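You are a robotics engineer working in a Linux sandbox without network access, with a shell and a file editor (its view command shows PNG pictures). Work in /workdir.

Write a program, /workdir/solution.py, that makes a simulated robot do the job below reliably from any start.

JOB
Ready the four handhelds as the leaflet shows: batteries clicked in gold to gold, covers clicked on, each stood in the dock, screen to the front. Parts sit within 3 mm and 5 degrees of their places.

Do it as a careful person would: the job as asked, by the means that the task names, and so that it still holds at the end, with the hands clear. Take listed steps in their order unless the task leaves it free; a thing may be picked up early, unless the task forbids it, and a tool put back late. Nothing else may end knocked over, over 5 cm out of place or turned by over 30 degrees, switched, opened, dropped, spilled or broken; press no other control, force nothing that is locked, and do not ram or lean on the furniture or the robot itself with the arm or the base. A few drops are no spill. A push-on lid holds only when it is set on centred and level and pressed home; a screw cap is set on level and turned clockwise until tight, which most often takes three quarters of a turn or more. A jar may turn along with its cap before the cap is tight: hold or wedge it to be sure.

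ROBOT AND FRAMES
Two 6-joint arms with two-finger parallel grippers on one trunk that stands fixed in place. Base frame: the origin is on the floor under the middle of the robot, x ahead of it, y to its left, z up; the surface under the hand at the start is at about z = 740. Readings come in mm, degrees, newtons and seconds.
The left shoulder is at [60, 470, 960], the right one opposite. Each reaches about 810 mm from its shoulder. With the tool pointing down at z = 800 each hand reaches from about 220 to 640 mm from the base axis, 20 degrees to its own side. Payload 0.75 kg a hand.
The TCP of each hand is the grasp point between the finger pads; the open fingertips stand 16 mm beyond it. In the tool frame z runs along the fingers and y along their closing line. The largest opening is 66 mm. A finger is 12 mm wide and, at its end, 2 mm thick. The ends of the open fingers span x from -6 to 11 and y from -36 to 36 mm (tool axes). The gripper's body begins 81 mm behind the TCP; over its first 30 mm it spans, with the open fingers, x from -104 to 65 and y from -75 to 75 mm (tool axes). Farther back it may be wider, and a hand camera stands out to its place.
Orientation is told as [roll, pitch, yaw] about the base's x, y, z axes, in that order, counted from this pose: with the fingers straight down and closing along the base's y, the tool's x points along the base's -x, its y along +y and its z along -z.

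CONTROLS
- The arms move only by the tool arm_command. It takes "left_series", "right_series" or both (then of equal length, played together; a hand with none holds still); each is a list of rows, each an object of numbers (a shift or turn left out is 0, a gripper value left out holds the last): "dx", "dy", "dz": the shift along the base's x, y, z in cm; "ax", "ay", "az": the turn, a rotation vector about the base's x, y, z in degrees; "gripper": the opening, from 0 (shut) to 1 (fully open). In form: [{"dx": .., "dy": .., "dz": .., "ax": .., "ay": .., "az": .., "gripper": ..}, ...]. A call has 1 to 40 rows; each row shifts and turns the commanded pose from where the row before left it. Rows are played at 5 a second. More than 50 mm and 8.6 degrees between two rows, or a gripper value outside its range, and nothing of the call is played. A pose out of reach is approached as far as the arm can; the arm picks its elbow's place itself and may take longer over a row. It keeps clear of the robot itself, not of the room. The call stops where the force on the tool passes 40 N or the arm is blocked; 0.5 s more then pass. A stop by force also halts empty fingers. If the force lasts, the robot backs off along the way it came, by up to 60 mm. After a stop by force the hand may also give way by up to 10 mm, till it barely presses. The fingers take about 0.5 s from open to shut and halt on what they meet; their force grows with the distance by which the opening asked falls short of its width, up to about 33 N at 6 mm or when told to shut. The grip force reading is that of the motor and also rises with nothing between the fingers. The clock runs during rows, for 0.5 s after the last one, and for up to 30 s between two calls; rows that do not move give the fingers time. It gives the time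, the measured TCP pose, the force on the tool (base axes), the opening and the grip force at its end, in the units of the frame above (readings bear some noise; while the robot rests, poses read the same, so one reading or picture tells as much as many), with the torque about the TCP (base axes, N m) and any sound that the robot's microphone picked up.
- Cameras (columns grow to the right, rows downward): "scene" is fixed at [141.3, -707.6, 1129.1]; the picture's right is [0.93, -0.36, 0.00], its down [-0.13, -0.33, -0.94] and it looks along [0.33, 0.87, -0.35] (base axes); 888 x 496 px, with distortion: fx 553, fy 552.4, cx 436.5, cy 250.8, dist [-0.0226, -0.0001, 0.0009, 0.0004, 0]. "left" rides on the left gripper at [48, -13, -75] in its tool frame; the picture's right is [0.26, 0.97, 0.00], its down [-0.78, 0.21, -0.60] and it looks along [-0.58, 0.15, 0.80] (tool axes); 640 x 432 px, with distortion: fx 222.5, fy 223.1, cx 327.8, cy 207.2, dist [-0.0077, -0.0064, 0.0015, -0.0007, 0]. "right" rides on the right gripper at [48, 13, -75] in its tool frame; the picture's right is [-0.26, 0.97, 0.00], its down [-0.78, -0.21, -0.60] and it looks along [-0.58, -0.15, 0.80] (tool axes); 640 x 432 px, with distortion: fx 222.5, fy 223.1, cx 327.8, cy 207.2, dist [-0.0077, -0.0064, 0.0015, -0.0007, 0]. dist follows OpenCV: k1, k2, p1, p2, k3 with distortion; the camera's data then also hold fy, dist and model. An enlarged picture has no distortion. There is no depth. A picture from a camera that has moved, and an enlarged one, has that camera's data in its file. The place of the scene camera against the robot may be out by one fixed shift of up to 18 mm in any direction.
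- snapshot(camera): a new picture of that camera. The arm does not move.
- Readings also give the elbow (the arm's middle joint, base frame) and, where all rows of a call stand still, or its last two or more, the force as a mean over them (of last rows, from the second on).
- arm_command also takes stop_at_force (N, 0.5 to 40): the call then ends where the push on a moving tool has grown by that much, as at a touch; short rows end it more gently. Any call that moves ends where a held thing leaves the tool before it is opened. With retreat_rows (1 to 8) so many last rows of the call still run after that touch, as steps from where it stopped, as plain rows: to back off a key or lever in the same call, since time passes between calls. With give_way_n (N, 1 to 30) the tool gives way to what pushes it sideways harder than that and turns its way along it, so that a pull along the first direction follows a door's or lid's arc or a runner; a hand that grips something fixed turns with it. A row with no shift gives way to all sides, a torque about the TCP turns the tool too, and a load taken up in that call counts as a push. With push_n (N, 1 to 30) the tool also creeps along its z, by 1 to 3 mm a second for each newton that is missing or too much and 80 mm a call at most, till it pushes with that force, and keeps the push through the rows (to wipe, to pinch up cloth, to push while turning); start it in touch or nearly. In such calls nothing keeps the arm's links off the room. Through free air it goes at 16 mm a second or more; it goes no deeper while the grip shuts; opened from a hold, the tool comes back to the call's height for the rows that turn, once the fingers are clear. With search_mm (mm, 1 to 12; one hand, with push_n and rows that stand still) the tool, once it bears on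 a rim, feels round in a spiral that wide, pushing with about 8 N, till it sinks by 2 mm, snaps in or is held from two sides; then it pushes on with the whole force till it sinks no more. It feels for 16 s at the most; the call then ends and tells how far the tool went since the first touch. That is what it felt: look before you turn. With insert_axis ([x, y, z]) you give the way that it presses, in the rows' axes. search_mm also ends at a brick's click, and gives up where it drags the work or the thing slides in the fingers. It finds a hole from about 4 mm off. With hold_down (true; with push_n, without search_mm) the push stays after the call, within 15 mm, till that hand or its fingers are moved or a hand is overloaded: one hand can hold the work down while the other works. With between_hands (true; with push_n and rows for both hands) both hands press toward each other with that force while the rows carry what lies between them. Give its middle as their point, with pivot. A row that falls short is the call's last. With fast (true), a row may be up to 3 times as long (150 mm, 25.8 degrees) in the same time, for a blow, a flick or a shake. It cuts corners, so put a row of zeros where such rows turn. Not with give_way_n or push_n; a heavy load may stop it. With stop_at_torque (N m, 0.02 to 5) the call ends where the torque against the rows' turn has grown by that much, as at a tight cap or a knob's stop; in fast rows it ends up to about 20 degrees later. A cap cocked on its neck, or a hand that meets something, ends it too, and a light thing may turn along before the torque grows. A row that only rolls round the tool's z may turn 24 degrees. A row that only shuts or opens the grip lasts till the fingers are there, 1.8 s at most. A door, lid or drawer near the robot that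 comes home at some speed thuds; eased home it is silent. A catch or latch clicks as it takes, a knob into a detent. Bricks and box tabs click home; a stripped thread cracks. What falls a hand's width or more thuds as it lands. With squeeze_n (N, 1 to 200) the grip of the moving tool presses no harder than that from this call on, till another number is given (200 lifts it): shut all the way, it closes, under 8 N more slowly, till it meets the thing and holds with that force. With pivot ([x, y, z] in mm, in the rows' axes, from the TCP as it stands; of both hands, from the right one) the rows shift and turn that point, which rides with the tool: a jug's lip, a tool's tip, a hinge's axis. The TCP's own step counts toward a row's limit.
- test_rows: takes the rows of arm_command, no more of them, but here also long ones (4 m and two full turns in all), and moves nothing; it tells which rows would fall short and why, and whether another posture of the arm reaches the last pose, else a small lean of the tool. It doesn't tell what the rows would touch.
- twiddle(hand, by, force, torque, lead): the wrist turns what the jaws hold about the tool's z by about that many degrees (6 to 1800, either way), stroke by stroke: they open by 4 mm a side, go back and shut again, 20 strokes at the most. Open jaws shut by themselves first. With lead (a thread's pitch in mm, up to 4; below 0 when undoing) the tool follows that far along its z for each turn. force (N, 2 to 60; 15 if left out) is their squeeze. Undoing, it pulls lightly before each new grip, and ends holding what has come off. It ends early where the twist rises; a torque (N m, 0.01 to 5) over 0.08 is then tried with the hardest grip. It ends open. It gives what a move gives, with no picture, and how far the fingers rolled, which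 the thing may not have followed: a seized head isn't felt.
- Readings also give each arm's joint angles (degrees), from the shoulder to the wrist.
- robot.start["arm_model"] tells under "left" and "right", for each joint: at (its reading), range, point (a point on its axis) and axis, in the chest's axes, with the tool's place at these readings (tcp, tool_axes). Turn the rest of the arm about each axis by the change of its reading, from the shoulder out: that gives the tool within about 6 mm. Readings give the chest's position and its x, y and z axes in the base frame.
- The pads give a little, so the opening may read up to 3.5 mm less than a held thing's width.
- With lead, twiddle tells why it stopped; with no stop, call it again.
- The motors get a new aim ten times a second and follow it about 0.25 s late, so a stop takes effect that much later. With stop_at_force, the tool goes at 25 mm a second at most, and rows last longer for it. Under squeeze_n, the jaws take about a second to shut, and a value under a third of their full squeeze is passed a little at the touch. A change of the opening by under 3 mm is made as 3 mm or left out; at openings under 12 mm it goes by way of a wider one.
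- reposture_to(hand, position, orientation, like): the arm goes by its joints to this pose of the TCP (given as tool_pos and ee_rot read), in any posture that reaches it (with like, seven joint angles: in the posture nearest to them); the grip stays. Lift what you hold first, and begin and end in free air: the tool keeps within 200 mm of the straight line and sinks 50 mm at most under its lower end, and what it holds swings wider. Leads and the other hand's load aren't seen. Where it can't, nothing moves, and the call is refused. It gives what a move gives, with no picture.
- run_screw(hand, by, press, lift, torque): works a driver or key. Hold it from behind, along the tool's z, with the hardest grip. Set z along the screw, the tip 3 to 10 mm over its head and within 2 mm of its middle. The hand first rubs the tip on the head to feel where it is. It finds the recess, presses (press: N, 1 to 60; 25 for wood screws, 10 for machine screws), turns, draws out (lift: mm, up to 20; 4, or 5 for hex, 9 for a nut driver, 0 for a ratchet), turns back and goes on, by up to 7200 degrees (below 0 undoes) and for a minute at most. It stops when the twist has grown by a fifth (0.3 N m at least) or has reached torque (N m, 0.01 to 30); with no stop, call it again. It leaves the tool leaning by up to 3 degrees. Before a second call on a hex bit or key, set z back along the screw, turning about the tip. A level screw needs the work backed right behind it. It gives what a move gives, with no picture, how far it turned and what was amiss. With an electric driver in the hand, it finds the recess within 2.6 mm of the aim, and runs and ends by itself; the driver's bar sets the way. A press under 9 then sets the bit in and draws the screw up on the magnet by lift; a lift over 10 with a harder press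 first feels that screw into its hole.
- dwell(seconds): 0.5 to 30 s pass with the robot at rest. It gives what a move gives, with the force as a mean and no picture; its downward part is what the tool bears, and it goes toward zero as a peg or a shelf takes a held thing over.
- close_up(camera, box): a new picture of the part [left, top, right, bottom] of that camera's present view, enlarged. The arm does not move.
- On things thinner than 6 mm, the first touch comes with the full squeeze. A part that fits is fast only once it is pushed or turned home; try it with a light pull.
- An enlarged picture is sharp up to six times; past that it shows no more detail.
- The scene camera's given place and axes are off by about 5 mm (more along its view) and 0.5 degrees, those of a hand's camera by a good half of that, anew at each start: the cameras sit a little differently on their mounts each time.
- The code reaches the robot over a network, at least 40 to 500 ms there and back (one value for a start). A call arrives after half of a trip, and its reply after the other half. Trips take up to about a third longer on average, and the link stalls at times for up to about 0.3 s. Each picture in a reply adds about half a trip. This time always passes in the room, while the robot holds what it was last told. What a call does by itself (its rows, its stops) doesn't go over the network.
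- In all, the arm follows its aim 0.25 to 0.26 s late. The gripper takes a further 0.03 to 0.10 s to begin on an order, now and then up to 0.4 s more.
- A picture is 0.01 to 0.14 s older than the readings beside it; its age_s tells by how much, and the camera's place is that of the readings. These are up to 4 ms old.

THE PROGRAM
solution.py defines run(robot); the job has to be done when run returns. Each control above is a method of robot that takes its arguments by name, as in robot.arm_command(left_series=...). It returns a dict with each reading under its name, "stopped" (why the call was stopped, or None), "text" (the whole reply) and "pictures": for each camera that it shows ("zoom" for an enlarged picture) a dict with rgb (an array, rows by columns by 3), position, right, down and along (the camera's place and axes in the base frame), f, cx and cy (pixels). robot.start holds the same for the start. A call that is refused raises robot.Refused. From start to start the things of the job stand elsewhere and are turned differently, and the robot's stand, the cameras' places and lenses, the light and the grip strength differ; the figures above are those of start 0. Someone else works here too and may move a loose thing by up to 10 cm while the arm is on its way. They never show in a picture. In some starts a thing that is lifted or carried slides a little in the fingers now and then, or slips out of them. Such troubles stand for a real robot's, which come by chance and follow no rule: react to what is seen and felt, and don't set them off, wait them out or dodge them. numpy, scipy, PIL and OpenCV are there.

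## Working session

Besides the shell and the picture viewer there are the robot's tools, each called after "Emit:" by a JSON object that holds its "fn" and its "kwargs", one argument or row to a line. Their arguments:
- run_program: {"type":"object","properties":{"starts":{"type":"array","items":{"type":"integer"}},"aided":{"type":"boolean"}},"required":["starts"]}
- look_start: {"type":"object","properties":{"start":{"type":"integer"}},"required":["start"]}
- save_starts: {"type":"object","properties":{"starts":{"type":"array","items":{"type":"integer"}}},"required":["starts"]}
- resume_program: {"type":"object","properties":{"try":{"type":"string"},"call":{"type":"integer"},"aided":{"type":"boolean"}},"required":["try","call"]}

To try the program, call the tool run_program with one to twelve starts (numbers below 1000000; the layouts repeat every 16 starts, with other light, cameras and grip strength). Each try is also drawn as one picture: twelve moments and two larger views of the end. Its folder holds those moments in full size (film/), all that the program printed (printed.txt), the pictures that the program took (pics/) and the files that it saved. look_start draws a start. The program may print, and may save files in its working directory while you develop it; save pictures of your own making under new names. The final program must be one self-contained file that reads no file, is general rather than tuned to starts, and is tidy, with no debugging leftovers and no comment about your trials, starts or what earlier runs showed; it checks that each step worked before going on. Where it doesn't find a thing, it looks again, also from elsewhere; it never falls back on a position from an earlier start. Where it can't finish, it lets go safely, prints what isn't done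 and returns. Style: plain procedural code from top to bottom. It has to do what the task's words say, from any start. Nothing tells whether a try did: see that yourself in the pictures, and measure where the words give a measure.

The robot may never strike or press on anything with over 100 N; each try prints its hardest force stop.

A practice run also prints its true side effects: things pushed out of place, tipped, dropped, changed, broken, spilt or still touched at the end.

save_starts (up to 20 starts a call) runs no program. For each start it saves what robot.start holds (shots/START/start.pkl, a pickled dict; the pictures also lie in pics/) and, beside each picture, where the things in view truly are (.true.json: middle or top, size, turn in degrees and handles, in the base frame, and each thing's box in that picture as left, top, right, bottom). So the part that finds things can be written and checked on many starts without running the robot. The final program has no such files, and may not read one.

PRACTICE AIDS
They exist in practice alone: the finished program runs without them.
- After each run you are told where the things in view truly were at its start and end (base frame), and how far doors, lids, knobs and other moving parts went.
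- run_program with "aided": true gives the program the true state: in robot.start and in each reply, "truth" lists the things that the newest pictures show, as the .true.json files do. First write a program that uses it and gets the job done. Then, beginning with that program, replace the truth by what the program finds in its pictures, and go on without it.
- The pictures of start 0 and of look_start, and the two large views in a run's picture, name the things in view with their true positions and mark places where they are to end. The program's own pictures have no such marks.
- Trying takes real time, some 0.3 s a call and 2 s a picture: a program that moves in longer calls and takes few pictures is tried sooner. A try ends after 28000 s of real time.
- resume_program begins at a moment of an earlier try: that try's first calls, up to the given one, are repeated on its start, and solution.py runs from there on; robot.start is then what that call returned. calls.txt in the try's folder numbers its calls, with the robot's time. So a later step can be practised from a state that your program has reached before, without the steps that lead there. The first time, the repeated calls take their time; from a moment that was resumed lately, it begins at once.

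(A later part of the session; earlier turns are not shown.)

```bash
cd /workdir && ls -la . src dev runs && cat src/1_base.py
```

```text
.:
total 36
drwxr-xr-x  8 agent agent 4096 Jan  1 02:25 .
drwxr-xr-x 22 root  root  4096 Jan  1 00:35 ..
drwxr-xr-x  3 agent agent 4096 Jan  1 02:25 dev
drwxr-xr-x  2 agent agent 4096 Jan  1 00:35 pics
drwxr-xr-x 25 agent agent 4096 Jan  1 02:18 runs
drwxr-xr-x 18 agent agent 4096 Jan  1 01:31 shots
-rw-r--r--  1 agent agent 1251 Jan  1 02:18 solution.py
drwxr-xr-x  2 agent agent 4096 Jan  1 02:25 src
drwxr-xr-x  3 agent agent 4096 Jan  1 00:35 start0

dev:
total 136
drwxr-xr-x 3 agent agent  4096 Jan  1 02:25 .
drwxr-xr-x 8 agent agent  4096 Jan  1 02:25 ..
drwxr-xr-x 2 agent agent  4096 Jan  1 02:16 __pycache__
-rw-r--r-- 1 agent agent   189 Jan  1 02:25 build.py
-rw-r--r-- 1 agent agent  2020 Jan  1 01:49 c1.py
-rw-r--r-- 1 agent agent  1698 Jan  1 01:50 c2.py
-rw-r--r-- 1 agent agent  2420 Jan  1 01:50 c3.py
-rw-r--r-- 1 agent agent  1128 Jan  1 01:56 c4.py
-rw-r--r-- 1 agent agent  5764 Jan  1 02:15 exp.py
-rw-r--r-- 1 agent agent  1107 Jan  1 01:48 f1.py
-rw-r--r-- 1 agent agent  3029 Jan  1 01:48 f2.py
-rw-r--r-- 1 agent agent   940 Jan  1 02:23 f3.py
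-rw-r--r-- 1 agent agent   541 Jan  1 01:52 j1.py
-rw-r--r-- 1 agent agent  1223 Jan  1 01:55 j2.py
-rw-r--r-- 1 agent agent  1056 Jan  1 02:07 j3.py
-rw-r--r-- 1 agent agent   570 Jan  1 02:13 j4.py
-rw-r--r-- 1 agent agent  1432 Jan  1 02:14 j5.py
-rw-r--r-- 1 agent agent  1159 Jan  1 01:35 k0.py
-rw-r--r-- 1 agent agent   593 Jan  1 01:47 k1.py
-rw-r--r-- 1 agent agent  3115 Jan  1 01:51 kin.py
-rw-r--r-- 1 agent agent 25981 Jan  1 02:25 main.py
-rw-r--r-- 1 agent agent   685 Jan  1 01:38 mont.py
-rw-r--r-- 1 agent agent  2837 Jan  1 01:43 shape.py
-rw-r--r-- 1 agent agent  1012 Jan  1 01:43 t1.py
-rw-r--r-- 1 agent agent  2480 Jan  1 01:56 truecal.pkl
-rw-r--r-- 1 agent agent  8073 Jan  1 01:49 vis0.py

runs:
total 100
drwxr-xr-x 25 agent agent 4096 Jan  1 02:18 .
drwxr-xr-x  8 agent agent 4096 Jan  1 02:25 ..
drwxr-xr-x  4 agent agent 4096 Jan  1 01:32 002_start0
drwxr-xr-x  4 agent agent 4096 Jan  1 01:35 003_start1
drwxr-xr-x  4 agent agent 4096 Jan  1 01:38 004_start1
drwxr-xr-x  4 agent agent 4096 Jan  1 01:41 005_start1
drwxr-xr-x  4 agent agent 4096 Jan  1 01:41 005_start4
drwxr-xr-x  4 agent agent 4096 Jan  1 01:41 005_start7
drwxr-xr-x  4 agent agent 4096 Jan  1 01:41 005_start8
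drwxr-xr-x  4 agent agent 4096 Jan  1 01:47 006_start2
drwxr-xr-x  4 agent agent 4096 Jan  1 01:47 006_start27
drwxr-xr-x  4 agent agent 4096 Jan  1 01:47 006_start9
drwxr-xr-x  4 agent agent 4096 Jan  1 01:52 007_start2
drwxr-xr-x  4 agent agent 4096 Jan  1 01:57 008_start2
drwxr-xr-x  4 agent agent 4096 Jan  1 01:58 009_start2
drwxr-xr-x  4 agent agent 4096 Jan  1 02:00 010_start2
drwxr-xr-x  4 agent agent 4096 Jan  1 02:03 011_start2
drwxr-xr-x  4 agent agent 4096 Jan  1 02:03 011_start9
drwxr-xr-x  4 agent agent 4096 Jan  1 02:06 012_start2
drwxr-xr-x  4 agent agent 4096 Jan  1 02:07 012_start9
drwxr-xr-x  4 agent agent 4096 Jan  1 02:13 013_start2
drwxr-xr-x  4 agent agent 4096 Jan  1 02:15 014_start2
drwxr-xr-x  4 agent agent 4096 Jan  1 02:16 015_start2
drwxr-xr-x  4 agent agent 4096 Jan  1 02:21 016_start2
drwxr-xr-x  4 agent agent 4096 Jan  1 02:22 016_start9

src:
total 36
drwxr-xr-x 2 agent agent  4096 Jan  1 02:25 .
drwxr-xr-x 8 agent agent  4096 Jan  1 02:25 ..
-rw-r--r-- 1 agent agent 12076 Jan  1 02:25 1_base.py
-rw-r--r-- 1 agent agent 13907 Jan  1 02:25 2_vision.py
"""Readies four handhelds: batteries in, covers on, each stood in the dock.

Lengths are in mm and poses are 4x4 matrices in the base frame. Things are found by fitting the
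edges of small models to hand-camera pictures. The same pictures calibrate the soft arms.
"""
from itertools import product

import cv2
import numpy as np

DEG = np.pi / 180
TABLE = 740.0
SIDE = {"left": 1.0, "right": -1.0}
OTHER = {"left": "right", "right": "left"}

ARMS = {}       # hand -> readings, calibration and what it holds
THINGS = []     # what lies or stands on the table, each a dict with kind and pose


class Mishap(Exception):
    """A step did not work: the table has to be looked over before going on."""


# ---------------------------------------------------------------- poses

def rot(vector):
    return cv2.Rodrigues(np.asarray(vector, float))[0]


def rotvec(matrix):
    return cv2.Rodrigues(np.ascontiguousarray(matrix[:3, :3]))[0].ravel()


def pose(rotation, position):
    result = np.eye(4)
    result[:3, :3], result[:3, 3] = rotation, position
    return result


def frame(x=0.0, y=0.0, z=0.0, roll=0.0, pitch=0.0, yaw=0.0):
    return pose(rot([0, 0, yaw * DEG]) @ rot([0, pitch * DEG, 0]) @ rot([roll * DEG, 0, 0]), [x, y, z])


def inv(p):
    return pose(p[:3, :3].T, -p[:3, :3].T @ p[:3, 3])


def apply(p, points):
    return np.asarray(points) @ p[:3, :3].T + p[:3, 3]


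def shifted(p, vector):
    return pose(p[:3, :3], p[:3, 3] + vector)


def raised(p, height):
    return shifted(p, [0, 0, height])


def nudged(p, step):
    """The pose after a shift and a turn about its own origin, both in the outer axes."""
    return pose(rot(step[3:]) @ p[:3, :3], p[:3, 3] + step[:3])


def difference(a, b):
    """The step that nudges b onto a."""
    return np.r_[a[:3, 3] - b[:3, 3], rotvec(a[:3, :3] @ b[:3, :3].T)]


def distance(a, b):
    return np.linalg.norm(a[:3, 3] - b[:3, 3])


def angle(a, b):
    return np.linalg.norm(difference(a, b)[3:]) / DEG


def heading(p):
    return np.arctan2(p[1, 0], p[0, 0]) / DEG


def unit(vectors):
    return vectors / (np.linalg.norm(vectors, axis=-1, keepdims=True) + 1e-12)


# ---------------------------------------------------------------- the arms

DOWN = frame(pitch=180)
UPPER_ARM, FOREARM, HAND = np.array([59.55, 0.0, 300.0]), 300.0, 199.8
JOINT_MIN = np.radians([-175, -104, 2, -175, 8, -175])
JOINT_MAX = np.radians([175, 70, 178, 175, 126, 175])

# Calibration of one arm: joint offsets, sag per N m, shift of the base, the camera's turn on its mount.
OFFSET, SAG, SHIFT, MOUNT = slice(0, 6), slice(6, 12), slice(12, 15), slice(15, 18)
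CAL_START = np.r_[np.zeros(6), np.radians([0, 0, -0.12, -0.4, -0.4, 0]), np.zeros(6)]
CAL_SPREAD = np.r_[np.radians([0.8, 0.8, 0.8, 3, 3, 3, 0.01, 0.04, 0.08, 0.3, 0.2, 0.01]),
                   [6, 6, 5], np.radians([0.25, 0.25, 0.25])]


def shoulder(hand):
    return np.array([60.0, 470.0 * SIDE[hand], 960.0])


def chain(hand, q):
    """The tool's pose, and a point on the axis and the axis of every joint."""
    s = -SIDE[hand]
    r1 = rot([0, 0, s * q[0]])
    r3 = r1 @ rot([0, q[1] + q[2], 0])
    r4 = r3 @ rot([0, 0, s * q[3]])
    r6 = r4 @ rot([0, q[4], 0]) @ rot([0, 0, s * q[5]])
    base = shoulder(hand)
    elbow = base + r1 @ rot([0, q[1], 0]) @ UPPER_ARM
    wrist = elbow + r3[:, 2] * FOREARM
    axes = np.array([[0, 0, s], r1[:, 1], r1[:, 1], s * r3[:, 2], r4[:, 1], s * r6[:, 2]])
    return pose(r6, wrist + r6[:, 2] * HAND), np.array([base, base, elbow, wrist, wrist, wrist]), axes


def joints_for(hand, tool):
    """Joint angles of the nominal arm, elbow up; beyond its reach the arm is stretched."""
    s = -SIDE[hand]
    wrist = tool[:3, 3] - HAND * tool[:3, 2] - shoulder(hand)
    upper, crook = np.linalg.norm(UPPER_ARM), np.arctan2(UPPER_ARM[0], UPPER_ARM[2])
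    bend = np.arccos(np.clip((wrist @ wrist - upper ** 2 - FOREARM ** 2) / (2 * upper * FOREARM), -1, 1))
    q1 = np.arctan2(wrist[1], wrist[0])
    q2 = (np.arctan2(np.hypot(*wrist[:2]), wrist[2]) - crook
          - np.arctan2(FOREARM * np.sin(bend), upper + FOREARM * np.cos(bend)))
    q3 = bend + crook
    m = (rot([0, 0, q1]) @ rot([0, q2 + q3, 0])).T @ tool[:3, :3]
    return np.array([s * q1, q2, q3, s * np.arctan2(m[1, 2], m[0, 2]), np.arccos(np.clip(m[2, 2], -1, 1)),
                     s * np.arctan2(m[2, 1], -m[2, 0])])


def weight_torques(hand, q):
    tool, points, axes = chain(hand, q)
    centres = np.array([(points[1] + points[2]) / 2, (points[2] + points[3]) / 2, apply(tool, [-10, 0, -115])])
    weights = np.array([7.8, 7.4, 7.4]) * (np.array([1, 2, 5]) >= np.arange(6)[:, None])
    levers = np.einsum("jk,jki->ji", weights, centres - points[:, None]) / 1000
    return levers[:, 0] * axes[:, 1] - levers[:, 1] * axes[:, 0]


def joint_errors(hand, q):
    cal = ARMS[hand]["cal"]
    return cal[OFFSET] + cal[SAG] * weight_torques(hand, q)


def tool_at(hand, q):
    """Where the tool truly is when the joints read q."""
    return shifted(chain(hand, q + joint_errors(hand, q))[0], ARMS[hand]["cal"][SHIFT])


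def tool_now(hand):
    return tool_at(hand, ARMS[hand]["q"])


def mount(hand):
    arm = ARMS[hand]
    return nudged(arm["mount"], np.r_[arm["mount shift"], arm["cal"][MOUNT]])


def solve(hand, tool):
    """What the joints have to read for the tool to be truly at this pose."""
    q = joints_for(hand, shifted(tool, -ARMS[hand]["cal"][SHIFT]))
    return q - joint_errors(hand, q)


def spare(hand, tool):
    """Degrees that the tightest joint has left at this pose; below 0 it is out of reach."""
    q = joints_for(hand, shifted(tool, -ARMS[hand]["cal"][SHIFT])) - ARMS[hand]["cal"][OFFSET]
    return min((q - JOINT_MIN).min(), (JOINT_MAX - q).min()) / DEG


def read_tool(reply, hand):
    return frame(*reply[hand + "_tool_pos"], *reply[hand + "_ee_rot"]) @ DOWN


def read_camera(picture):
    u, _, vt = np.linalg.svd(np.array([picture["right"], picture["down"], picture["along"]]).T)
    return pose(u @ vt, picture["position"])


def take_readings(reply):
    for hand, arm in ARMS.items():
        arm.update(q=joints_for(hand, read_tool(reply, hand)), width=reply[hand + "_grip_width"],
                   force=np.array(reply[hand + "_force"]))
    return reply


def start_arms(start):
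    for hand in SIDE:
        picture = start["pictures"][hand]
        ARMS[hand] = {"cal": CAL_START.copy(), "mount": inv(read_tool(start, hand)) @ read_camera(picture),
                      "mount shift": np.zeros(3), "lens": (picture["f"], np.array([picture["cx"], picture["cy"]])),
                      "held": None, "grasp": None}
    take_readings(start)


# ---------------------------------------------------------------- shapes

# Cross-sections of a finger from its tip back: z, range of x, range of y beyond half the opening.
FINGER = [(14.5, (-2, 9), (0, 2.8)), (-17, (-13, 15.5), (2, 16)), (-33, (-19, 21), (3, 24)),
          (-52, (-23, 27), (3, 27)), (-78, (-30, 26), (0, 34))]

SIZE = {"handheld": np.array([55.8, 148, 20]), "battery": np.array([36, 58, 14.0]),
        "cover": np.array([45, 67, 12.5]), "dock": np.array([364, 106, 18.0])}
SEAT = {"battery": frame(0, 6, 12), "cover": frame(0, 6, 16.3)}     # in the handheld; +y is its gold, upper end
CUP_SIZE = np.array([72, 36, 42.0])
CUPS = [frame(88 * (k - 1.5), 4, 50.3, roll=-12) for k in range(4)]  # middle of each rim; -y is the dock's front
YELLOW, BLUE, LIGHT = 0, 1, 2


def finger_sections(width, side):
    return np.array([[[x, side * (width / 2 + y), z] for x in xs for y in ys] for z, xs, ys in FINGER])


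def boxes_of(thing, at=None):
    """The thing as solid boxes, each a pose and a size."""
    at = thing["pose"] if at is None else at
    boxes = [(at, SIZE[thing["kind"]])] + [(at @ SEAT[part], SIZE[part]) for part in thing["parts"]]
    if thing["kind"] == "dock":
        boxes += [(at @ cup @ frame(z=-CUP_SIZE[2] / 2), CUP_SIZE) for cup in CUPS]
    return boxes


def outline_edges(at, size, radius, channel, sign, foot=1.0):
    """Edges of a rounded box, seen where they form its outline; foot weighs those of the underside."""
    edges, half, axes = [], size / 2 - radius, np.eye(3)
    for k, si, sj in product(range(3), (-1, 1), (-1, 1)):
        n1, n2 = si * axes[(k + 1) % 3], sj * axes[(k + 2) % 3]
        middle, along = (n1 + n2) * half, axes[k] * half
        weight = foot if (n1 + n2)[2] < 0 else 1.0
        if weight:
            edges.append((apply(at, middle - along), apply(at, middle + along), at[:3, :3] @ n1, at[:3, :3] @ n2,
                          radius, True, channel, sign, weight))
    return edges


def patch_edges(at, width, length, channel, sign, sides=4):
    """Edges of a rectangle on a face that looks along the z of at; the fourth side is the one at +y."""
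    half = np.array([width, length, 0]) / 2
    edges = []
    for out in np.array([[1, 0, 0], [-1, 0, 0], [0, -1, 0], [0, 1, 0]])[:sides]:
        along = np.abs(out[[1, 0, 2]]) * half
        edges.append((apply(at, out * half - along), apply(at, out * half + along), at[:3, 2], at[:3, :3] @ out,
                      0.0, False, channel, sign, 1.0))
    return edges


def battery_edges(at):
    edges = outline_edges(at, SIZE["battery"], 1.4, BLUE, 1) + patch_edges(at @ frame(0, -8, 7.1), 22.2, 30.2, BLUE, -1)
    for x in (-10, 0, 10):
        edges += patch_edges(at @ frame(x, 23.5, 7.2), 6.1, 11, BLUE, -1, sides=3)
    return edges


def cover_edges(at):
    edges = outline_edges(at, SIZE["cover"], 1.5, LIGHT, -1, foot=0.15)
    for y in (-12, -6, 0, 6, 12):
        edges += patch_edges(at @ frame(0, y, 6.75), 24, 1.6, LIGHT, 1)[2:]
    return edges


def handheld_edges(parts):
    edges = (outline_edges(frame(), SIZE["handheld"], 4.5, YELLOW, 1)
             + patch_edges(frame(0, -52, 10.1), 34.1, 12.1, YELLOW, -1))
    if "cover" in parts:
        return edges + cover_edges(SEAT["cover"])
    if "battery" in parts:
        return edges + battery_edges(SEAT["battery"])
    edges += patch_edges(frame(0, 6.1, 4.9), 36.6, 58.4, YELLOW, -1)
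    for x in (-10, 0, 10):
        edges += patch_edges(frame(x, 29.5, 5.2), 6.1, 9.1, LIGHT, 1)
    return edges


def dock_edges():
    edges = outline_edges(frame(z=1), SIZE["dock"] - [0, 0, 2], 4, LIGHT, -1, foot=0.15)
    for cup in CUPS:
        edges += outline_edges(cup @ frame(z=-CUP_SIZE[2] / 2), CUP_SIZE, 1.5, LIGHT, -1, foot=0)
        edges += patch_edges(cup @ frame(0, -18.1, -17.3, roll=90), 14, 14, LIGHT, -1)
    return edges


def sample_edges(edges, step):
    """Edges as arrays of points along them."""
    counts = [max(2, int(np.linalg.norm(e[1] - e[0]) / step)) for e in edges]
    start, end, *rest = [np.repeat(np.array(column), counts, axis=0) for column in zip(*edges)]
    share = np.concatenate([(np.arange(n) + 0.75) / (n + 0.5) for n in counts])[:, None]
    model = dict(zip(("n1", "n2", "radius", "outline", "channel", "sign", "weight"), rest))
    return dict(model, point=start + share * (end - start), along=unit(end - start))


def model_of(thing):
    """The thing's edge points, and the boxes by which it hides its own edges."""
    kind, parts = thing["kind"], thing["parts"]
    if kind == "handheld":
        rim = [(frame(22.5 * s, 0, 8), np.array([8, 100, 4])) for s in (-1, 1)]
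        rim += [(frame(0, 6.1 + 33.4 * s, 8), np.array([50, 8, 4])) for s in (-1, 1)]
        solid = [(SEAT[part], SIZE[part] - 1.6) for part in parts[-1:]]
        return sample_edges(handheld_edges(parts), 3), rim + solid
    if kind == "dock":
        return sample_edges(dock_edges(), 4), [(at, size - 2.5) for at, size in boxes_of(thing, frame())[1:]]
    return sample_edges(battery_edges(frame()) if kind == "battery" else cover_edges(frame()), 3), []


def new_thing(kind, at, parts=()):
    return {"kind": kind, "pose": at, "parts": list(parts)}


def things(kind):
    return [thing for thing in THINGS if thing["kind"] == kind]


def flat(kind, at):
    """The pose of a thing that lies level on the table near this pose."""
    return frame(at[0, 3], at[1, 3], TABLE + SIZE[kind][2] / 2, yaw=heading(at))
```

```bash
cd /workdir && cat src/2_vision.py && cat dev/build.py && cat dev/exp.py
```

```text
# ---------------------------------------------------------------- seeing

CONTRAST = np.array([0.5, 0.35, 0.45])
SCATTER = np.random.default_rng(0).uniform(-1, 1, (900, 6)) * (np.arange(900) > 0)[:, None]


def make_view(hand, picture):
    """A picture as yellowness, blueness and brightness, with the pixels that the fingers leave free."""
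    rgb = cv2.GaussianBlur(picture["rgb"].astype(np.float32), (0, 0), 0.8)
    total = rgb.sum(2) + 30
    yellow = 3 * (rgb[..., :2].mean(2) - rgb[..., 2]) / total
    arm = ARMS[hand]
    arm["q"] = joints_for(hand, read_camera(picture) @ inv(arm["mount"]))
    view = {"hand": hand, "q": arm["q"], "width": arm["width"], "image": np.dstack([yellow, -yellow, np.log(total)]),
            "f": picture["f"], "centre": np.array([picture["cx"], picture["cy"]])}
    update_view(view)
    return view


def update_view(view):
    """Places the view's camera by the present calibration and masks the fingers."""
    hand = view["hand"]
    view["camera"] = tool_at(hand, view["q"]) @ mount(hand)
    free = np.ones(view["image"].shape[:2], np.uint8)
    for side in (-1, 1):
        corners = project(view, apply(inv(mount(hand)), finger_sections(view["width"], side)))
        for k in range(len(corners) - 1):
            hull = cv2.convexHull(corners[k:k + 2].reshape(-1, 2).round().astype(np.int32))
            cv2.fillConvexPoly(free, hull, 0)
    free = cv2.erode(free, np.ones((5, 5), np.uint8), borderValue=0)
    view["free"] = free.astype(bool)


def project(view, points):
    return points[..., :2] / np.maximum(points[..., 2:], 5.0) * view["f"] + view["centre"]


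def lookup(image, pixels, *channel):
    column = np.clip(pixels[..., 0] + 0.5, 0, image.shape[1] - 1).astype(int)
    row = np.clip(pixels[..., 1] + 0.5, 0, image.shape[0] - 1).astype(int)
    return image[(row, column, *channel)]


def hidden(eye, points, boxes):
    result = np.zeros(len(points), bool)
    for at, size in boxes:
        start = apply(inv(at), eye)
        ray = apply(inv(at), points) - start + 1e-9
        a, b = (-size / 2 - start) / ray, (size / 2 - start) / ray
        enter, leave = np.minimum(a, b).max(1), np.maximum(a, b).min(1)
        result |= (enter < leave) & (enter < 1) & (leave > 0)
    return result


def facing_edges(view, model, at, boxes):
    """The model's edge points that no solid hides, in the camera's frame, with their outward directions."""
    local = inv(view["camera"]) @ at
    point = apply(local, model["point"])
    along, n1, n2 = [model[key] @ local[:3, :3].T for key in ("along", "n1", "n2")]
    ray = unit(point)
    a, b = (n1 * ray).sum(1), (n2 * ray).sum(1)
    out = unit(np.cross(along, ray))
    out *= np.sign((out * (n2 + n1 * model["outline"][:, None])).sum(1))[:, None]
    point = point + out * model["radius"][:, None]
    index = np.nonzero(np.where(model["outline"], a * b < 0, a < -0.12) & (point[:, 2] > 15))[0]
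    index = index[~hidden(view["camera"][:3, 3], apply(view["camera"], point[index]), boxes)]
    return index, point[index], out[index]


def rough_fit(view, model, at, boxes, spread):
    """Tries poses within the spread, in narrowing rounds, for the best contrast across the edges."""
    for scale in (2.0, 0.8, 0.3):
        index, point, out = facing_edges(view, model, at, boxes)
        if len(index) < 8:
            break
        keep = slice(None, None, 1 + len(index) // 130)
        index, point, out = index[keep], point[keep], out[keep]
        local = inv(view["camera"]) @ at
        steps = SCATTER * spread * scale
        shift, turn = steps[:, :3] @ local[:3, :3].T, steps[:, 3:] @ local[:3, :3].T
        pixels = project(view, point + shift[:, None] + np.cross(turn[:, None], point - local[:3, 3]))
        reach = np.maximum(1.5, np.clip(0.2 * scale * spread[:3].max(), 0.7, 5) * view["f"] / point[:, 2:])
        across = unit(out[:, :2]) * reach
        channel = model["channel"][index]
        step = lookup(view["image"], pixels - across, channel) - lookup(view["image"], pixels + across, channel)
        score = np.tanh(step * model["sign"][index] / CONTRAST[channel])
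        best = steps[np.where(lookup(view["free"], pixels), score, 0.15).sum(1).argmax()]
        at = at @ nudged(frame(), best)
    return at


def find_edges(view, model, at, boxes, reach):
    """Searches the picture across each visible edge point; gives the finds and how many were sought."""
    index, point, out = facing_edges(view, model, at, boxes)
    pixels = project(view, point)
    free = lookup(view["free"], pixels)
    index, pixels, out = index[free], pixels[free], out[free]
    if not len(index):
        return index, pixels, out, 0
    across, offsets, rows = unit(out[:, :2]), np.arange(-reach - 2.0, reach + 3), np.arange(len(index))
    profile = 0
    for aside in (-1.5, 0, 1.5):
        line = (pixels + aside * across[:, ::-1] * [1, -1])[:, None] + offsets[:, None] * across[:, None]
        profile = profile + cv2.remap(view["image"], line.astype(np.float32), None, cv2.INTER_LINEAR,
                                      borderMode=cv2.BORDER_REPLICATE)[rows, :, model["channel"][index]]
    slope = (profile[:, :-2] - profile[:, 2:]) / 6 * model["sign"][index][:, None]
    left, middle, right, offsets = slope[:, :-2], slope[:, 1:-1], slope[:, 2:], offsets[2:-2]
    peak = (middle >= left) & (middle > right) & (middle > 0.025)
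    merit = np.sqrt(np.where(peak, middle, 0)) * np.exp(-0.5 * (offsets / reach) ** 2)
    k = merit.argmax(1)
    left, middle, right, found = left[rows, k], middle[rows, k], right[rows, k], peak[rows, k]
    offset = offsets[k] + 0.5 * (left - right) / np.minimum(left - 2 * middle + right, -1e-9)
    return index[found], (pixels + offset[:, None] * across)[found], out[found], len(index)


def edge_errors(view, model, at, index, pixels, out):
    """Pixel distances of the finds from the model's edges, and how a nudge of the model changes them."""
    camera = view["camera"]
    point = apply(at, model["point"][index])
    ray = np.c_[(pixels - view["centre"]) / view["f"], np.ones(len(index))]
    normal = unit(np.cross(model["along"][index] @ at[:3, :3].T @ camera[:3, :3], ray))
    normal *= np.sign((normal * out).sum(1))[:, None]
    local = apply(inv(camera), point)
    scale = view["f"] / local[:, 2] / np.linalg.norm(normal[:, :2], axis=1)
    slope = normal @ camera[:3, :3].T * scale[:, None]
    error = ((normal * local).sum(1) + model["radius"][index]) * scale
    return error, np.c_[slope, np.cross(point - at[:3, 3], slope)]


def fine_fit(view, model, at, boxes, guess, spread, reaches=(6, 4, 3, 3)):
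    """Least-squares fit of the edges, held to the guess by the spread."""
    axes = np.kron(np.eye(2), guess[:3, :3])
    prior = axes @ np.diag(spread ** -2.0) @ axes.T
    for reach in reaches:
        index, pixels, out, sought = find_edges(view, model, at, boxes, reach)
        if len(index) < 10:
            return {"pose": at, "share": 0.0, "count": 0}
        for k in range(3):
            error, slope = edge_errors(view, model, at, index, pixels, out)
            noise = max(0.6, reach / (3 + 2 * k))
            weight = model["weight"][index] / (noise ** 2 + error ** 2) / 4
            info = slope.T @ (slope * weight[:, None])
            at = nudged(at, -np.linalg.solve(info + prior, slope.T @ (weight * error) + prior @ difference(at, guess)))
    count = (np.abs(error) < np.maximum(1.0, 0.5 * np.linalg.norm(slope[:, :3], axis=1))).sum()
    doubt = np.sqrt(np.linalg.eigvalsh(np.linalg.inv(info + prior)[:3, :3])[-1])
    return {"pose": at, "share": count / sought, "count": count, "info": info, "doubt": doubt}


def spread_of(x, y, z, roll, pitch, yaw):
    """How far a guess may be off, in mm and degrees along the thing's own axes."""
    return np.array([x, y, z, roll * DEG, pitch * DEG, yaw * DEG])


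def locate(view, thing, guess, spread):
    """Fits the thing to the view near the guess."""
    model, own = model_of(thing)
    others = [box for other in THINGS if other is not thing and distance(other["pose"], guess) > 8
              for box in boxes_of(other)]
    at = rough_fit(view, model, guess, others + [(guess @ place, size) for place, size in own], spread)
    for reaches in ((7, 4), (3, 3)):
        fit = fine_fit(view, model, at, others + [(at @ place, size) for place, size in own], guess, spread, reaches)
        at = fit["pose"]
    fit["good"] = fit["count"] >= 24 and fit["share"] > (0.4 if thing["kind"] == "dock" else 0.65)
    return fit


def candidates(view, kind, height):
    """Places where a patch of the kind's colour and size shows in the view laid flat at this height."""
    cell = 6 if kind == "dock" else 4
    x, y = np.meshgrid(np.arange(120, 800, cell), np.arange(-760, 760, cell))
    local = apply(inv(view["camera"]), np.dstack([x, y, np.full(x.shape, height)]))
    pixels = project(view, local)
    seen = lookup(view["free"], pixels) & (np.linalg.norm(local, axis=2) < 2.3 * (view["camera"][2, 3] - height))
    if seen.sum() < 200:
        return []
    yellow, _, light = np.moveaxis(lookup(view["image"], pixels), 2, 0)
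    table = seen & (light >= np.percentile(light[seen], 50))
    yellow = yellow - np.median(yellow[table])
    if kind in ("handheld", "battery"):
        value = np.clip(yellow / 0.6 if kind == "handheld" else -yellow / 0.4, 0, 1)
    else:
        value = np.clip(np.median(light[table]) - light - 0.15, 0, 0.8) / 0.8 * (np.abs(yellow) < 0.3)
    value = (value * seen).astype(np.float32)
    half = SIZE[kind][:2] / 2
    radius = int(np.hypot(*half) / cell) + 4
    u, v = np.mgrid[-radius:radius + 1, -radius:radius + 1][::-1] * cell
    yaws, scores = np.arange(0, 180, 5 if kind == "dock" else 10), []
    for cos, sin in zip(np.cos(yaws * DEG), np.sin(yaws * DEG)):
        beyond = np.maximum(np.abs(u * cos + v * sin) - half[0], np.abs(v * cos - u * sin) - half[1])
        inside, ring = beyond < 0, (beyond > cell) & (beyond < 3.5 * cell)
        kernel = (inside / inside.sum() - ring / ring.sum()).astype(np.float32)
        scores.append(cv2.filter2D(value, -1, kernel, borderType=cv2.BORDER_CONSTANT))
    score, best, result = np.max(scores, 0), np.argmax(scores, 0), []
    while score.max() > 0.3 and len(result) < (1 if kind == "dock" else 8):
        k = np.unravel_index(score.argmax(), score.shape)
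        result.append(frame(x[k], y[k], height - SIZE[kind][2] / 3, yaw=yaws[best[k]]))
        score[np.hypot(x - x[k], y - y[k]) < 40] = 0
    return result


def calibrate_mount(hand, views):
    """Places the camera against the fingers, whose outline shows in the brightest of many views."""
    edges, half = [], views[0]["width"] / 2
    for s in (-1, 1):
        upper, lower = np.array([8.4, s * half, 13.9]), np.array([-1.2, s * half, 13.9])
        for a, b, out in ((upper + [0, s * 2.36, 0], [14.8, s * (half + 15.3), -17.1], [1, 0, 1]),
                          (upper, lower, [0, -s, 1]), (lower, [-17.7, s * (half + 4.5), -32.1], [0, -s, 0])):
            edges.append((a, np.array(b), [-0.6, 0, -0.8], out, 0.0, False, LIGHT, -1, 1.0))
    view = dict(views[0], image=np.max([v["image"] for v in views], 0), camera=ARMS[hand]["mount"],
                free=np.ones_like(views[0]["free"]))
    model, spread = sample_edges(edges, 1.5), spread_of(5, 5, 5, 0.05, 0.05, 0.05)
    fit = fine_fit(view, model, rough_fit(view, model, frame(), [], spread), [], frame(), spread, (10, 6, 4, 3, 3))
    if fit["share"] > 0.5:
        ARMS[hand]["mount shift"] = -fit["pose"][:3, 3]
    return fit["share"] > 0.5


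def calibrate_arms(views):
    """Adjusts both arms' calibration and the things' places so that all sightings agree."""
    hands, n = list(ARMS), len(CAL_START)
    first_view = 2 * n + 3 * len(THINGS)
    shake = np.tile(spread_of(0.8, 0.8, 0.6, 0.2, 0.2, 0.1), len(views))
    prior = np.r_[np.tile(CAL_SPREAD, 2), np.tile(spread_of(100, 100, 30, 0, 0, 30)[[0, 1, 5]], len(THINGS)), shake] ** -2
    column = {id(thing): 2 * n + 3 * k for k, thing in enumerate(THINGS)}
    blocks = []
    for k, view in enumerate(views):
        hand, q = view["hand"], view["q"]
        tool, points, axes = chain(hand, q)
        camera = tool_at(hand, q) @ mount(hand)
        joints = np.r_[np.cross(axes, camera[:3, 3] - points).T, axes.T]
        by_cal = np.c_[joints, joints * weight_torques(hand, q), np.eye(6)[:, :3], np.r_[np.zeros((3, 3)), tool[:3, :3]]]
        for thing, local, info in view["sightings"]:
            if id(thing) in column:
                seen, lever, rows = camera @ local, np.eye(6), np.zeros((6, len(prior)))
                lever[:3, 3:] = np.cross(np.eye(3), seen[:3, 3] - camera[:3, 3]).T
                rows[:, n * hands.index(hand):][:, :n] = lever @ by_cal
                rows[:, first_view + 6 * k:][:, :6] = lever
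                rows[:, column[id(thing)]:][:, :3] = -np.eye(6)[:, [0, 1, 5]]
                root = np.linalg.cholesky(info + 1e-6 * np.eye(6)).T
                blocks.append((root @ rows, root @ difference(seen, thing["pose"])))
    if not blocks:
        return
    rows, errors = np.array([b[0] for b in blocks]), np.array([b[1] for b in blocks])
    strayed = np.zeros(len(prior))
    strayed[:2 * n] = np.concatenate([ARMS[hand]["cal"] - CAL_START for hand in hands])
    weight = np.ones(len(blocks))
    for _ in range(5):
        weighted = (rows * weight[:, None, None]).reshape(-1, len(prior)).T
        step = -np.linalg.solve(weighted @ rows.reshape(-1, len(prior)) + np.diag(prior),
                                weighted @ errors.ravel() + prior * strayed)
        weight = 1 / (1 + ((rows @ step + errors) ** 2).sum(1) / 12)
    for k, hand in enumerate(hands):
        ARMS[hand]["cal"] = ARMS[hand]["cal"] + step[n * k:n * k + n]
    for thing in THINGS:
        x, y, yaw = step[column[id(thing)]:][:3]
        thing["pose"] = nudged(thing["pose"], np.array([x, y, 0, 0, 0, yaw]))


import glob
src=''.join(open(f).read() for f in sorted(glob.glob('/workdir/src/[0-9]_*.py'))).rstrip()+'\n'
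open('/workdir/dev/main.py','w').write(src); print(len(src.split('\n')),'lines')
import sys,pickle; sys.path.insert(0,'/workdir/dev')
from vis0 import *
np.set_printoptions(precision=1,suppress=True,linewidth=220)
D=np.pi/180
CAL={}; CMD={}; LAST={}; LOG=[]
def setcal(s):
    C=pickle.load(open('/workdir/dev/truecal.pkl','rb'))
    for h in SIDE: CAL[h]=C[s,h]
def grav(h,q):
    T,P,A=chain(h,q); W=P[3];E=P[2];S=P[0]
    ms=[(0.8,(S+E)/2,1),(0.75,(E+W)/2,2),(0.75,W+T[:3,:3]@[-10,0,85],5)]
    return np.array([sum(m*9.81e-3*np.cross(c-P[j],[0,0,-1])@A[j] for m,c,l in ms if l>=j) for j in range(6)])
def tool_at(h,q):
    c=CAL[h]; T=fk(h,q+c['off']+c['sag']*grav(h,q)); T[:3,3]+=c['base']; return T
def solve(h,T):
    c=CAL[h]; T=T.copy(); T[:3,3]-=c['base']; q=ik(h,T); return q-c['off']-c['sag']*grav(h,q)
def tool(p,yaw,pitch=0,roll=0): return pose(rz(yaw*D)@ry(pitch*D)@rx(roll*D)@FLIP,p)
def note(r):
    LAST.update(r)
    extra=[l for l in r['text'].split('\n') if not l.startswith(('time','left_','right_','chest','left joints','right joints'))]
    if extra or r['stopped']: print('   >>',r['stopped'],extra)
    return r
def now(h): return tool_at(h,fine_q(LAST,h))
def err(h,T):
    N=now(h); return np.r_[N[:3,3]-T[:3,3],rotvec(N[:3,:3]@T[:3,:3].T)/D]
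def jump(robot,h,T):
    q=solve(h,T); Tc=fk(h,q); CMD[h]=q
    return note(robot.reposture_to(hand=h,position=list(Tc[:3,3]),orientation=list(to_rpy(Tc)),like=list(np.insert(q/D,2,0))))
def qgo(robot,h,q,mm=35,wait=0,grip=None,**kw):
    rows=qpath(h,CMD[h],q,mm)+[{} for _ in range(wait)]; CMD[h]=q
    if grip is not None: rows[0]['gripper']=grip/66
    return note(robot.arm_command(**{h+'_series':rows},**kw))
def grip(robot,h,w,**kw): return note(robot.arm_command(**{h+'_series':[{'gripper':w/66},{}]},**kw))
def up(T,z,x=0,y=0): T=T.copy(); T[:3,3]+=[x,y,z]; return T
def cgo(robot,h,T,**kw): return qgo(robot,h,CMD[h]+solve(h,T)-fine_q(LAST,h),**kw)
def zoom(robot,h,box=(160,20,480,236)):
    r=robot.close_up(camera=h,box=list(box)); LOG.append(dict(h=h,pic=r['pictures']['zoom'],q=fine_q(LAST,h),w=LAST[h+'_grip_width'],truth=r.get('truth'))); return r
def save(): pickle.dump(LOG,open('log.pkl','wb'))
def build_all(): return {n:build(n,PAR[n]) for n in PAR}
MODEL=build_all()
def cam(h): return now(h)@CAL[h]['mount']
def see(robot,h,name,Tw,box=(160,20,480,236),**kw):
    r=zoom(robot,h,box); v=make_view(r['pictures']['zoom']); C=cam(h)
    T,n,nv,md=fit(v,MODEL[name],inv(C)@Tw,**kw); print('   fit',name,n,nv,'%.2f'%md,(C@T)[:3,3],to_rpy(C@T@pose(FLIP,[0,0,0])))
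    return C@T,v
def obj(x,y,z,yaw): return pose(rz(yaw*D),[x,y,z])
def descend(robot,h,T,zs=(30,12,8,4,0),**kw):
    for z in zs:
        cgo(robot,h,up(T,z),**kw)
    print('   at',err(h,up(T,zs[-1])),LAST[h+'_force'])
def hold(O,y=0,z=0,flip=False,pitch=0):
    """tool pose that grips object O across its x axis; tool x along -y of object (camera on the -y side) unless flip"""
    return O@pose(rz((-90 if flip else 90)*D)@ry(pitch*D)@FLIP,[0,y,z])
def settle(robot,h,T,tol=0.7,n=8):
    for k in range(n):
        e=err(h,T)
        if np.hypot(*e[:2])<tol and abs(e[2])<1.5 and np.abs(e[3:]).max()<.7: break
        cgo(robot,h,T)
    return k
def cdown(robot,h,d,**kw): return qgo(robot,h,solve(h,up(tool_at(h,CMD[h]),-d)),**kw)
def seeq(robot,h,name,Tw,v=None,boxes=(),box=(160,10,480,226),**kw):
    if v is None:
        r=zoom(robot,h,box); v=make_view(r['pictures']['zoom'])
    C=cam(h); m=dict(MODEL[name]); m['boxes']=m['boxes']+[(inv(Tw)@T,s) for T,s in boxes]
    T,n,nv,md=fit(v,m,inv(C)@Tw,**kw)
    return C@T,v
def rpy(T): return Rotation.from_matrix(T[:3,:3]).as_euler('xyz',degrees=True)
def pick(robot,h,name,O,z,w,flip=False,pitch=0,y=0):
    G=hold(O,y,z,flip,pitch); jump(robot,h,up(G,70)); grip(robot,h,w)
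    O2,v=seeq(robot,h,name,O); O=obj(*O2[:2,3],O[2,3],rpy(O2)[2]); G=hold(O,y,z,flip,pitch)
    descend(robot,h,G,(30,12,6,0))
    r=grip(robot,h,0); rel=inv(now(h))@O
    qgo(robot,h,solve(h,up(G,60)))
    B2,v=seeq(robot,h,name,now(h)@rel,sr=1.5); rel=inv(now(h))@B2; print('picked',r[h+'_grip_width'],r[h+'_finger_force'],'rel',rel[:3,3],to_rpy(rel)); return rel
def band(h,q):
    g=grav(h,q); return np.array([.27,.1+.09*abs(g[1]),.45,.08,.1,.25])*D, np.array([0,.19,.13,0,0,0])*g*D
PLAY={}
def mgo(robot,h,T,gain=1.0,**kw):
    """model-based step: crosses each joint's dead band"""
    q=fine_q(LAST,h); dq=(solve(h,T)-q)*gain; w,sag=band(h,q); p=PLAY.setdefault(h,np.zeros(6))
    want=np.where(np.abs(dq)>.04*D,np.sign(dq)*w,p)
    frac=np.clip(np.abs(dq)/(.15*D),0,1)
    c=CMD[h]+dq+(want-p)*frac
    return pgo(robot,h,c,**kw)
def pgo(robot,h,c,**kw):
    w,sag=band(h,c); PLAY[h]=np.clip(PLAY.get(h,np.zeros(6))+c-CMD[h],-w,w); return qgo(robot,h,c,**kw)
def resync(h): CMD[h]=fine_q(LAST,h); PLAY[h]=np.zeros(6)
def scene(robot,box=(200,0,700,280)): robot.close_up(camera='scene',box=list(box))
def fitpart(robot,h,name,rel,H,seat,off=(0,0),clear=5,boxes=(),push=14):
    P=lambda:H@obj(*off,0,0)@seat@inv(rel)
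    pgo(robot,h,solve(h,up(P(),clear+40))); mgo(robot,h,up(P(),clear+20)); mgo(robot,h,up(P(),clear+9))
    size=(PAR[name]['w']+2,PAR[name]['l']+2,15)
    B,v=seeq(robot,h,name,now(h)@rel,sr=1); rel=inv(now(h))@B
    H2,_=seeq(robot,h,'handheld',H,v,[(B,size),*boxes],sr=.4,sp=4); H=obj(*H2[:3,3],rpy(H2)[2])
    S=H@seat; out=[(inv(S)@now(h)@rel)[:3,3]]
    for z in (6,4,2):
        mgo(robot,h,up(P(),clear+z)); out.append((inv(S)@now(h)@rel)[:3,3])
    print(off,*out)
    r=note(robot.arm_command(**{h+'_series':[{}]*5},push_n=push,search_mm=5)); t=r['time']; resync(h)
    B,v=seeq(robot,h,name,now(h)@rel,sr=1); H2,_=seeq(robot,h,'handheld',H,v,[(B,size),*boxes],sr=.4,sp=4)
    print('    ',t,LAST[h+'_force'],'seen',(inv(H2@seat)@B)[:3,3],rpy(inv(H2)@B),'moved',(inv(H)@H2)[:3,3])
    return obj(*H2[:2,3],750,rpy(H2)[2])
```

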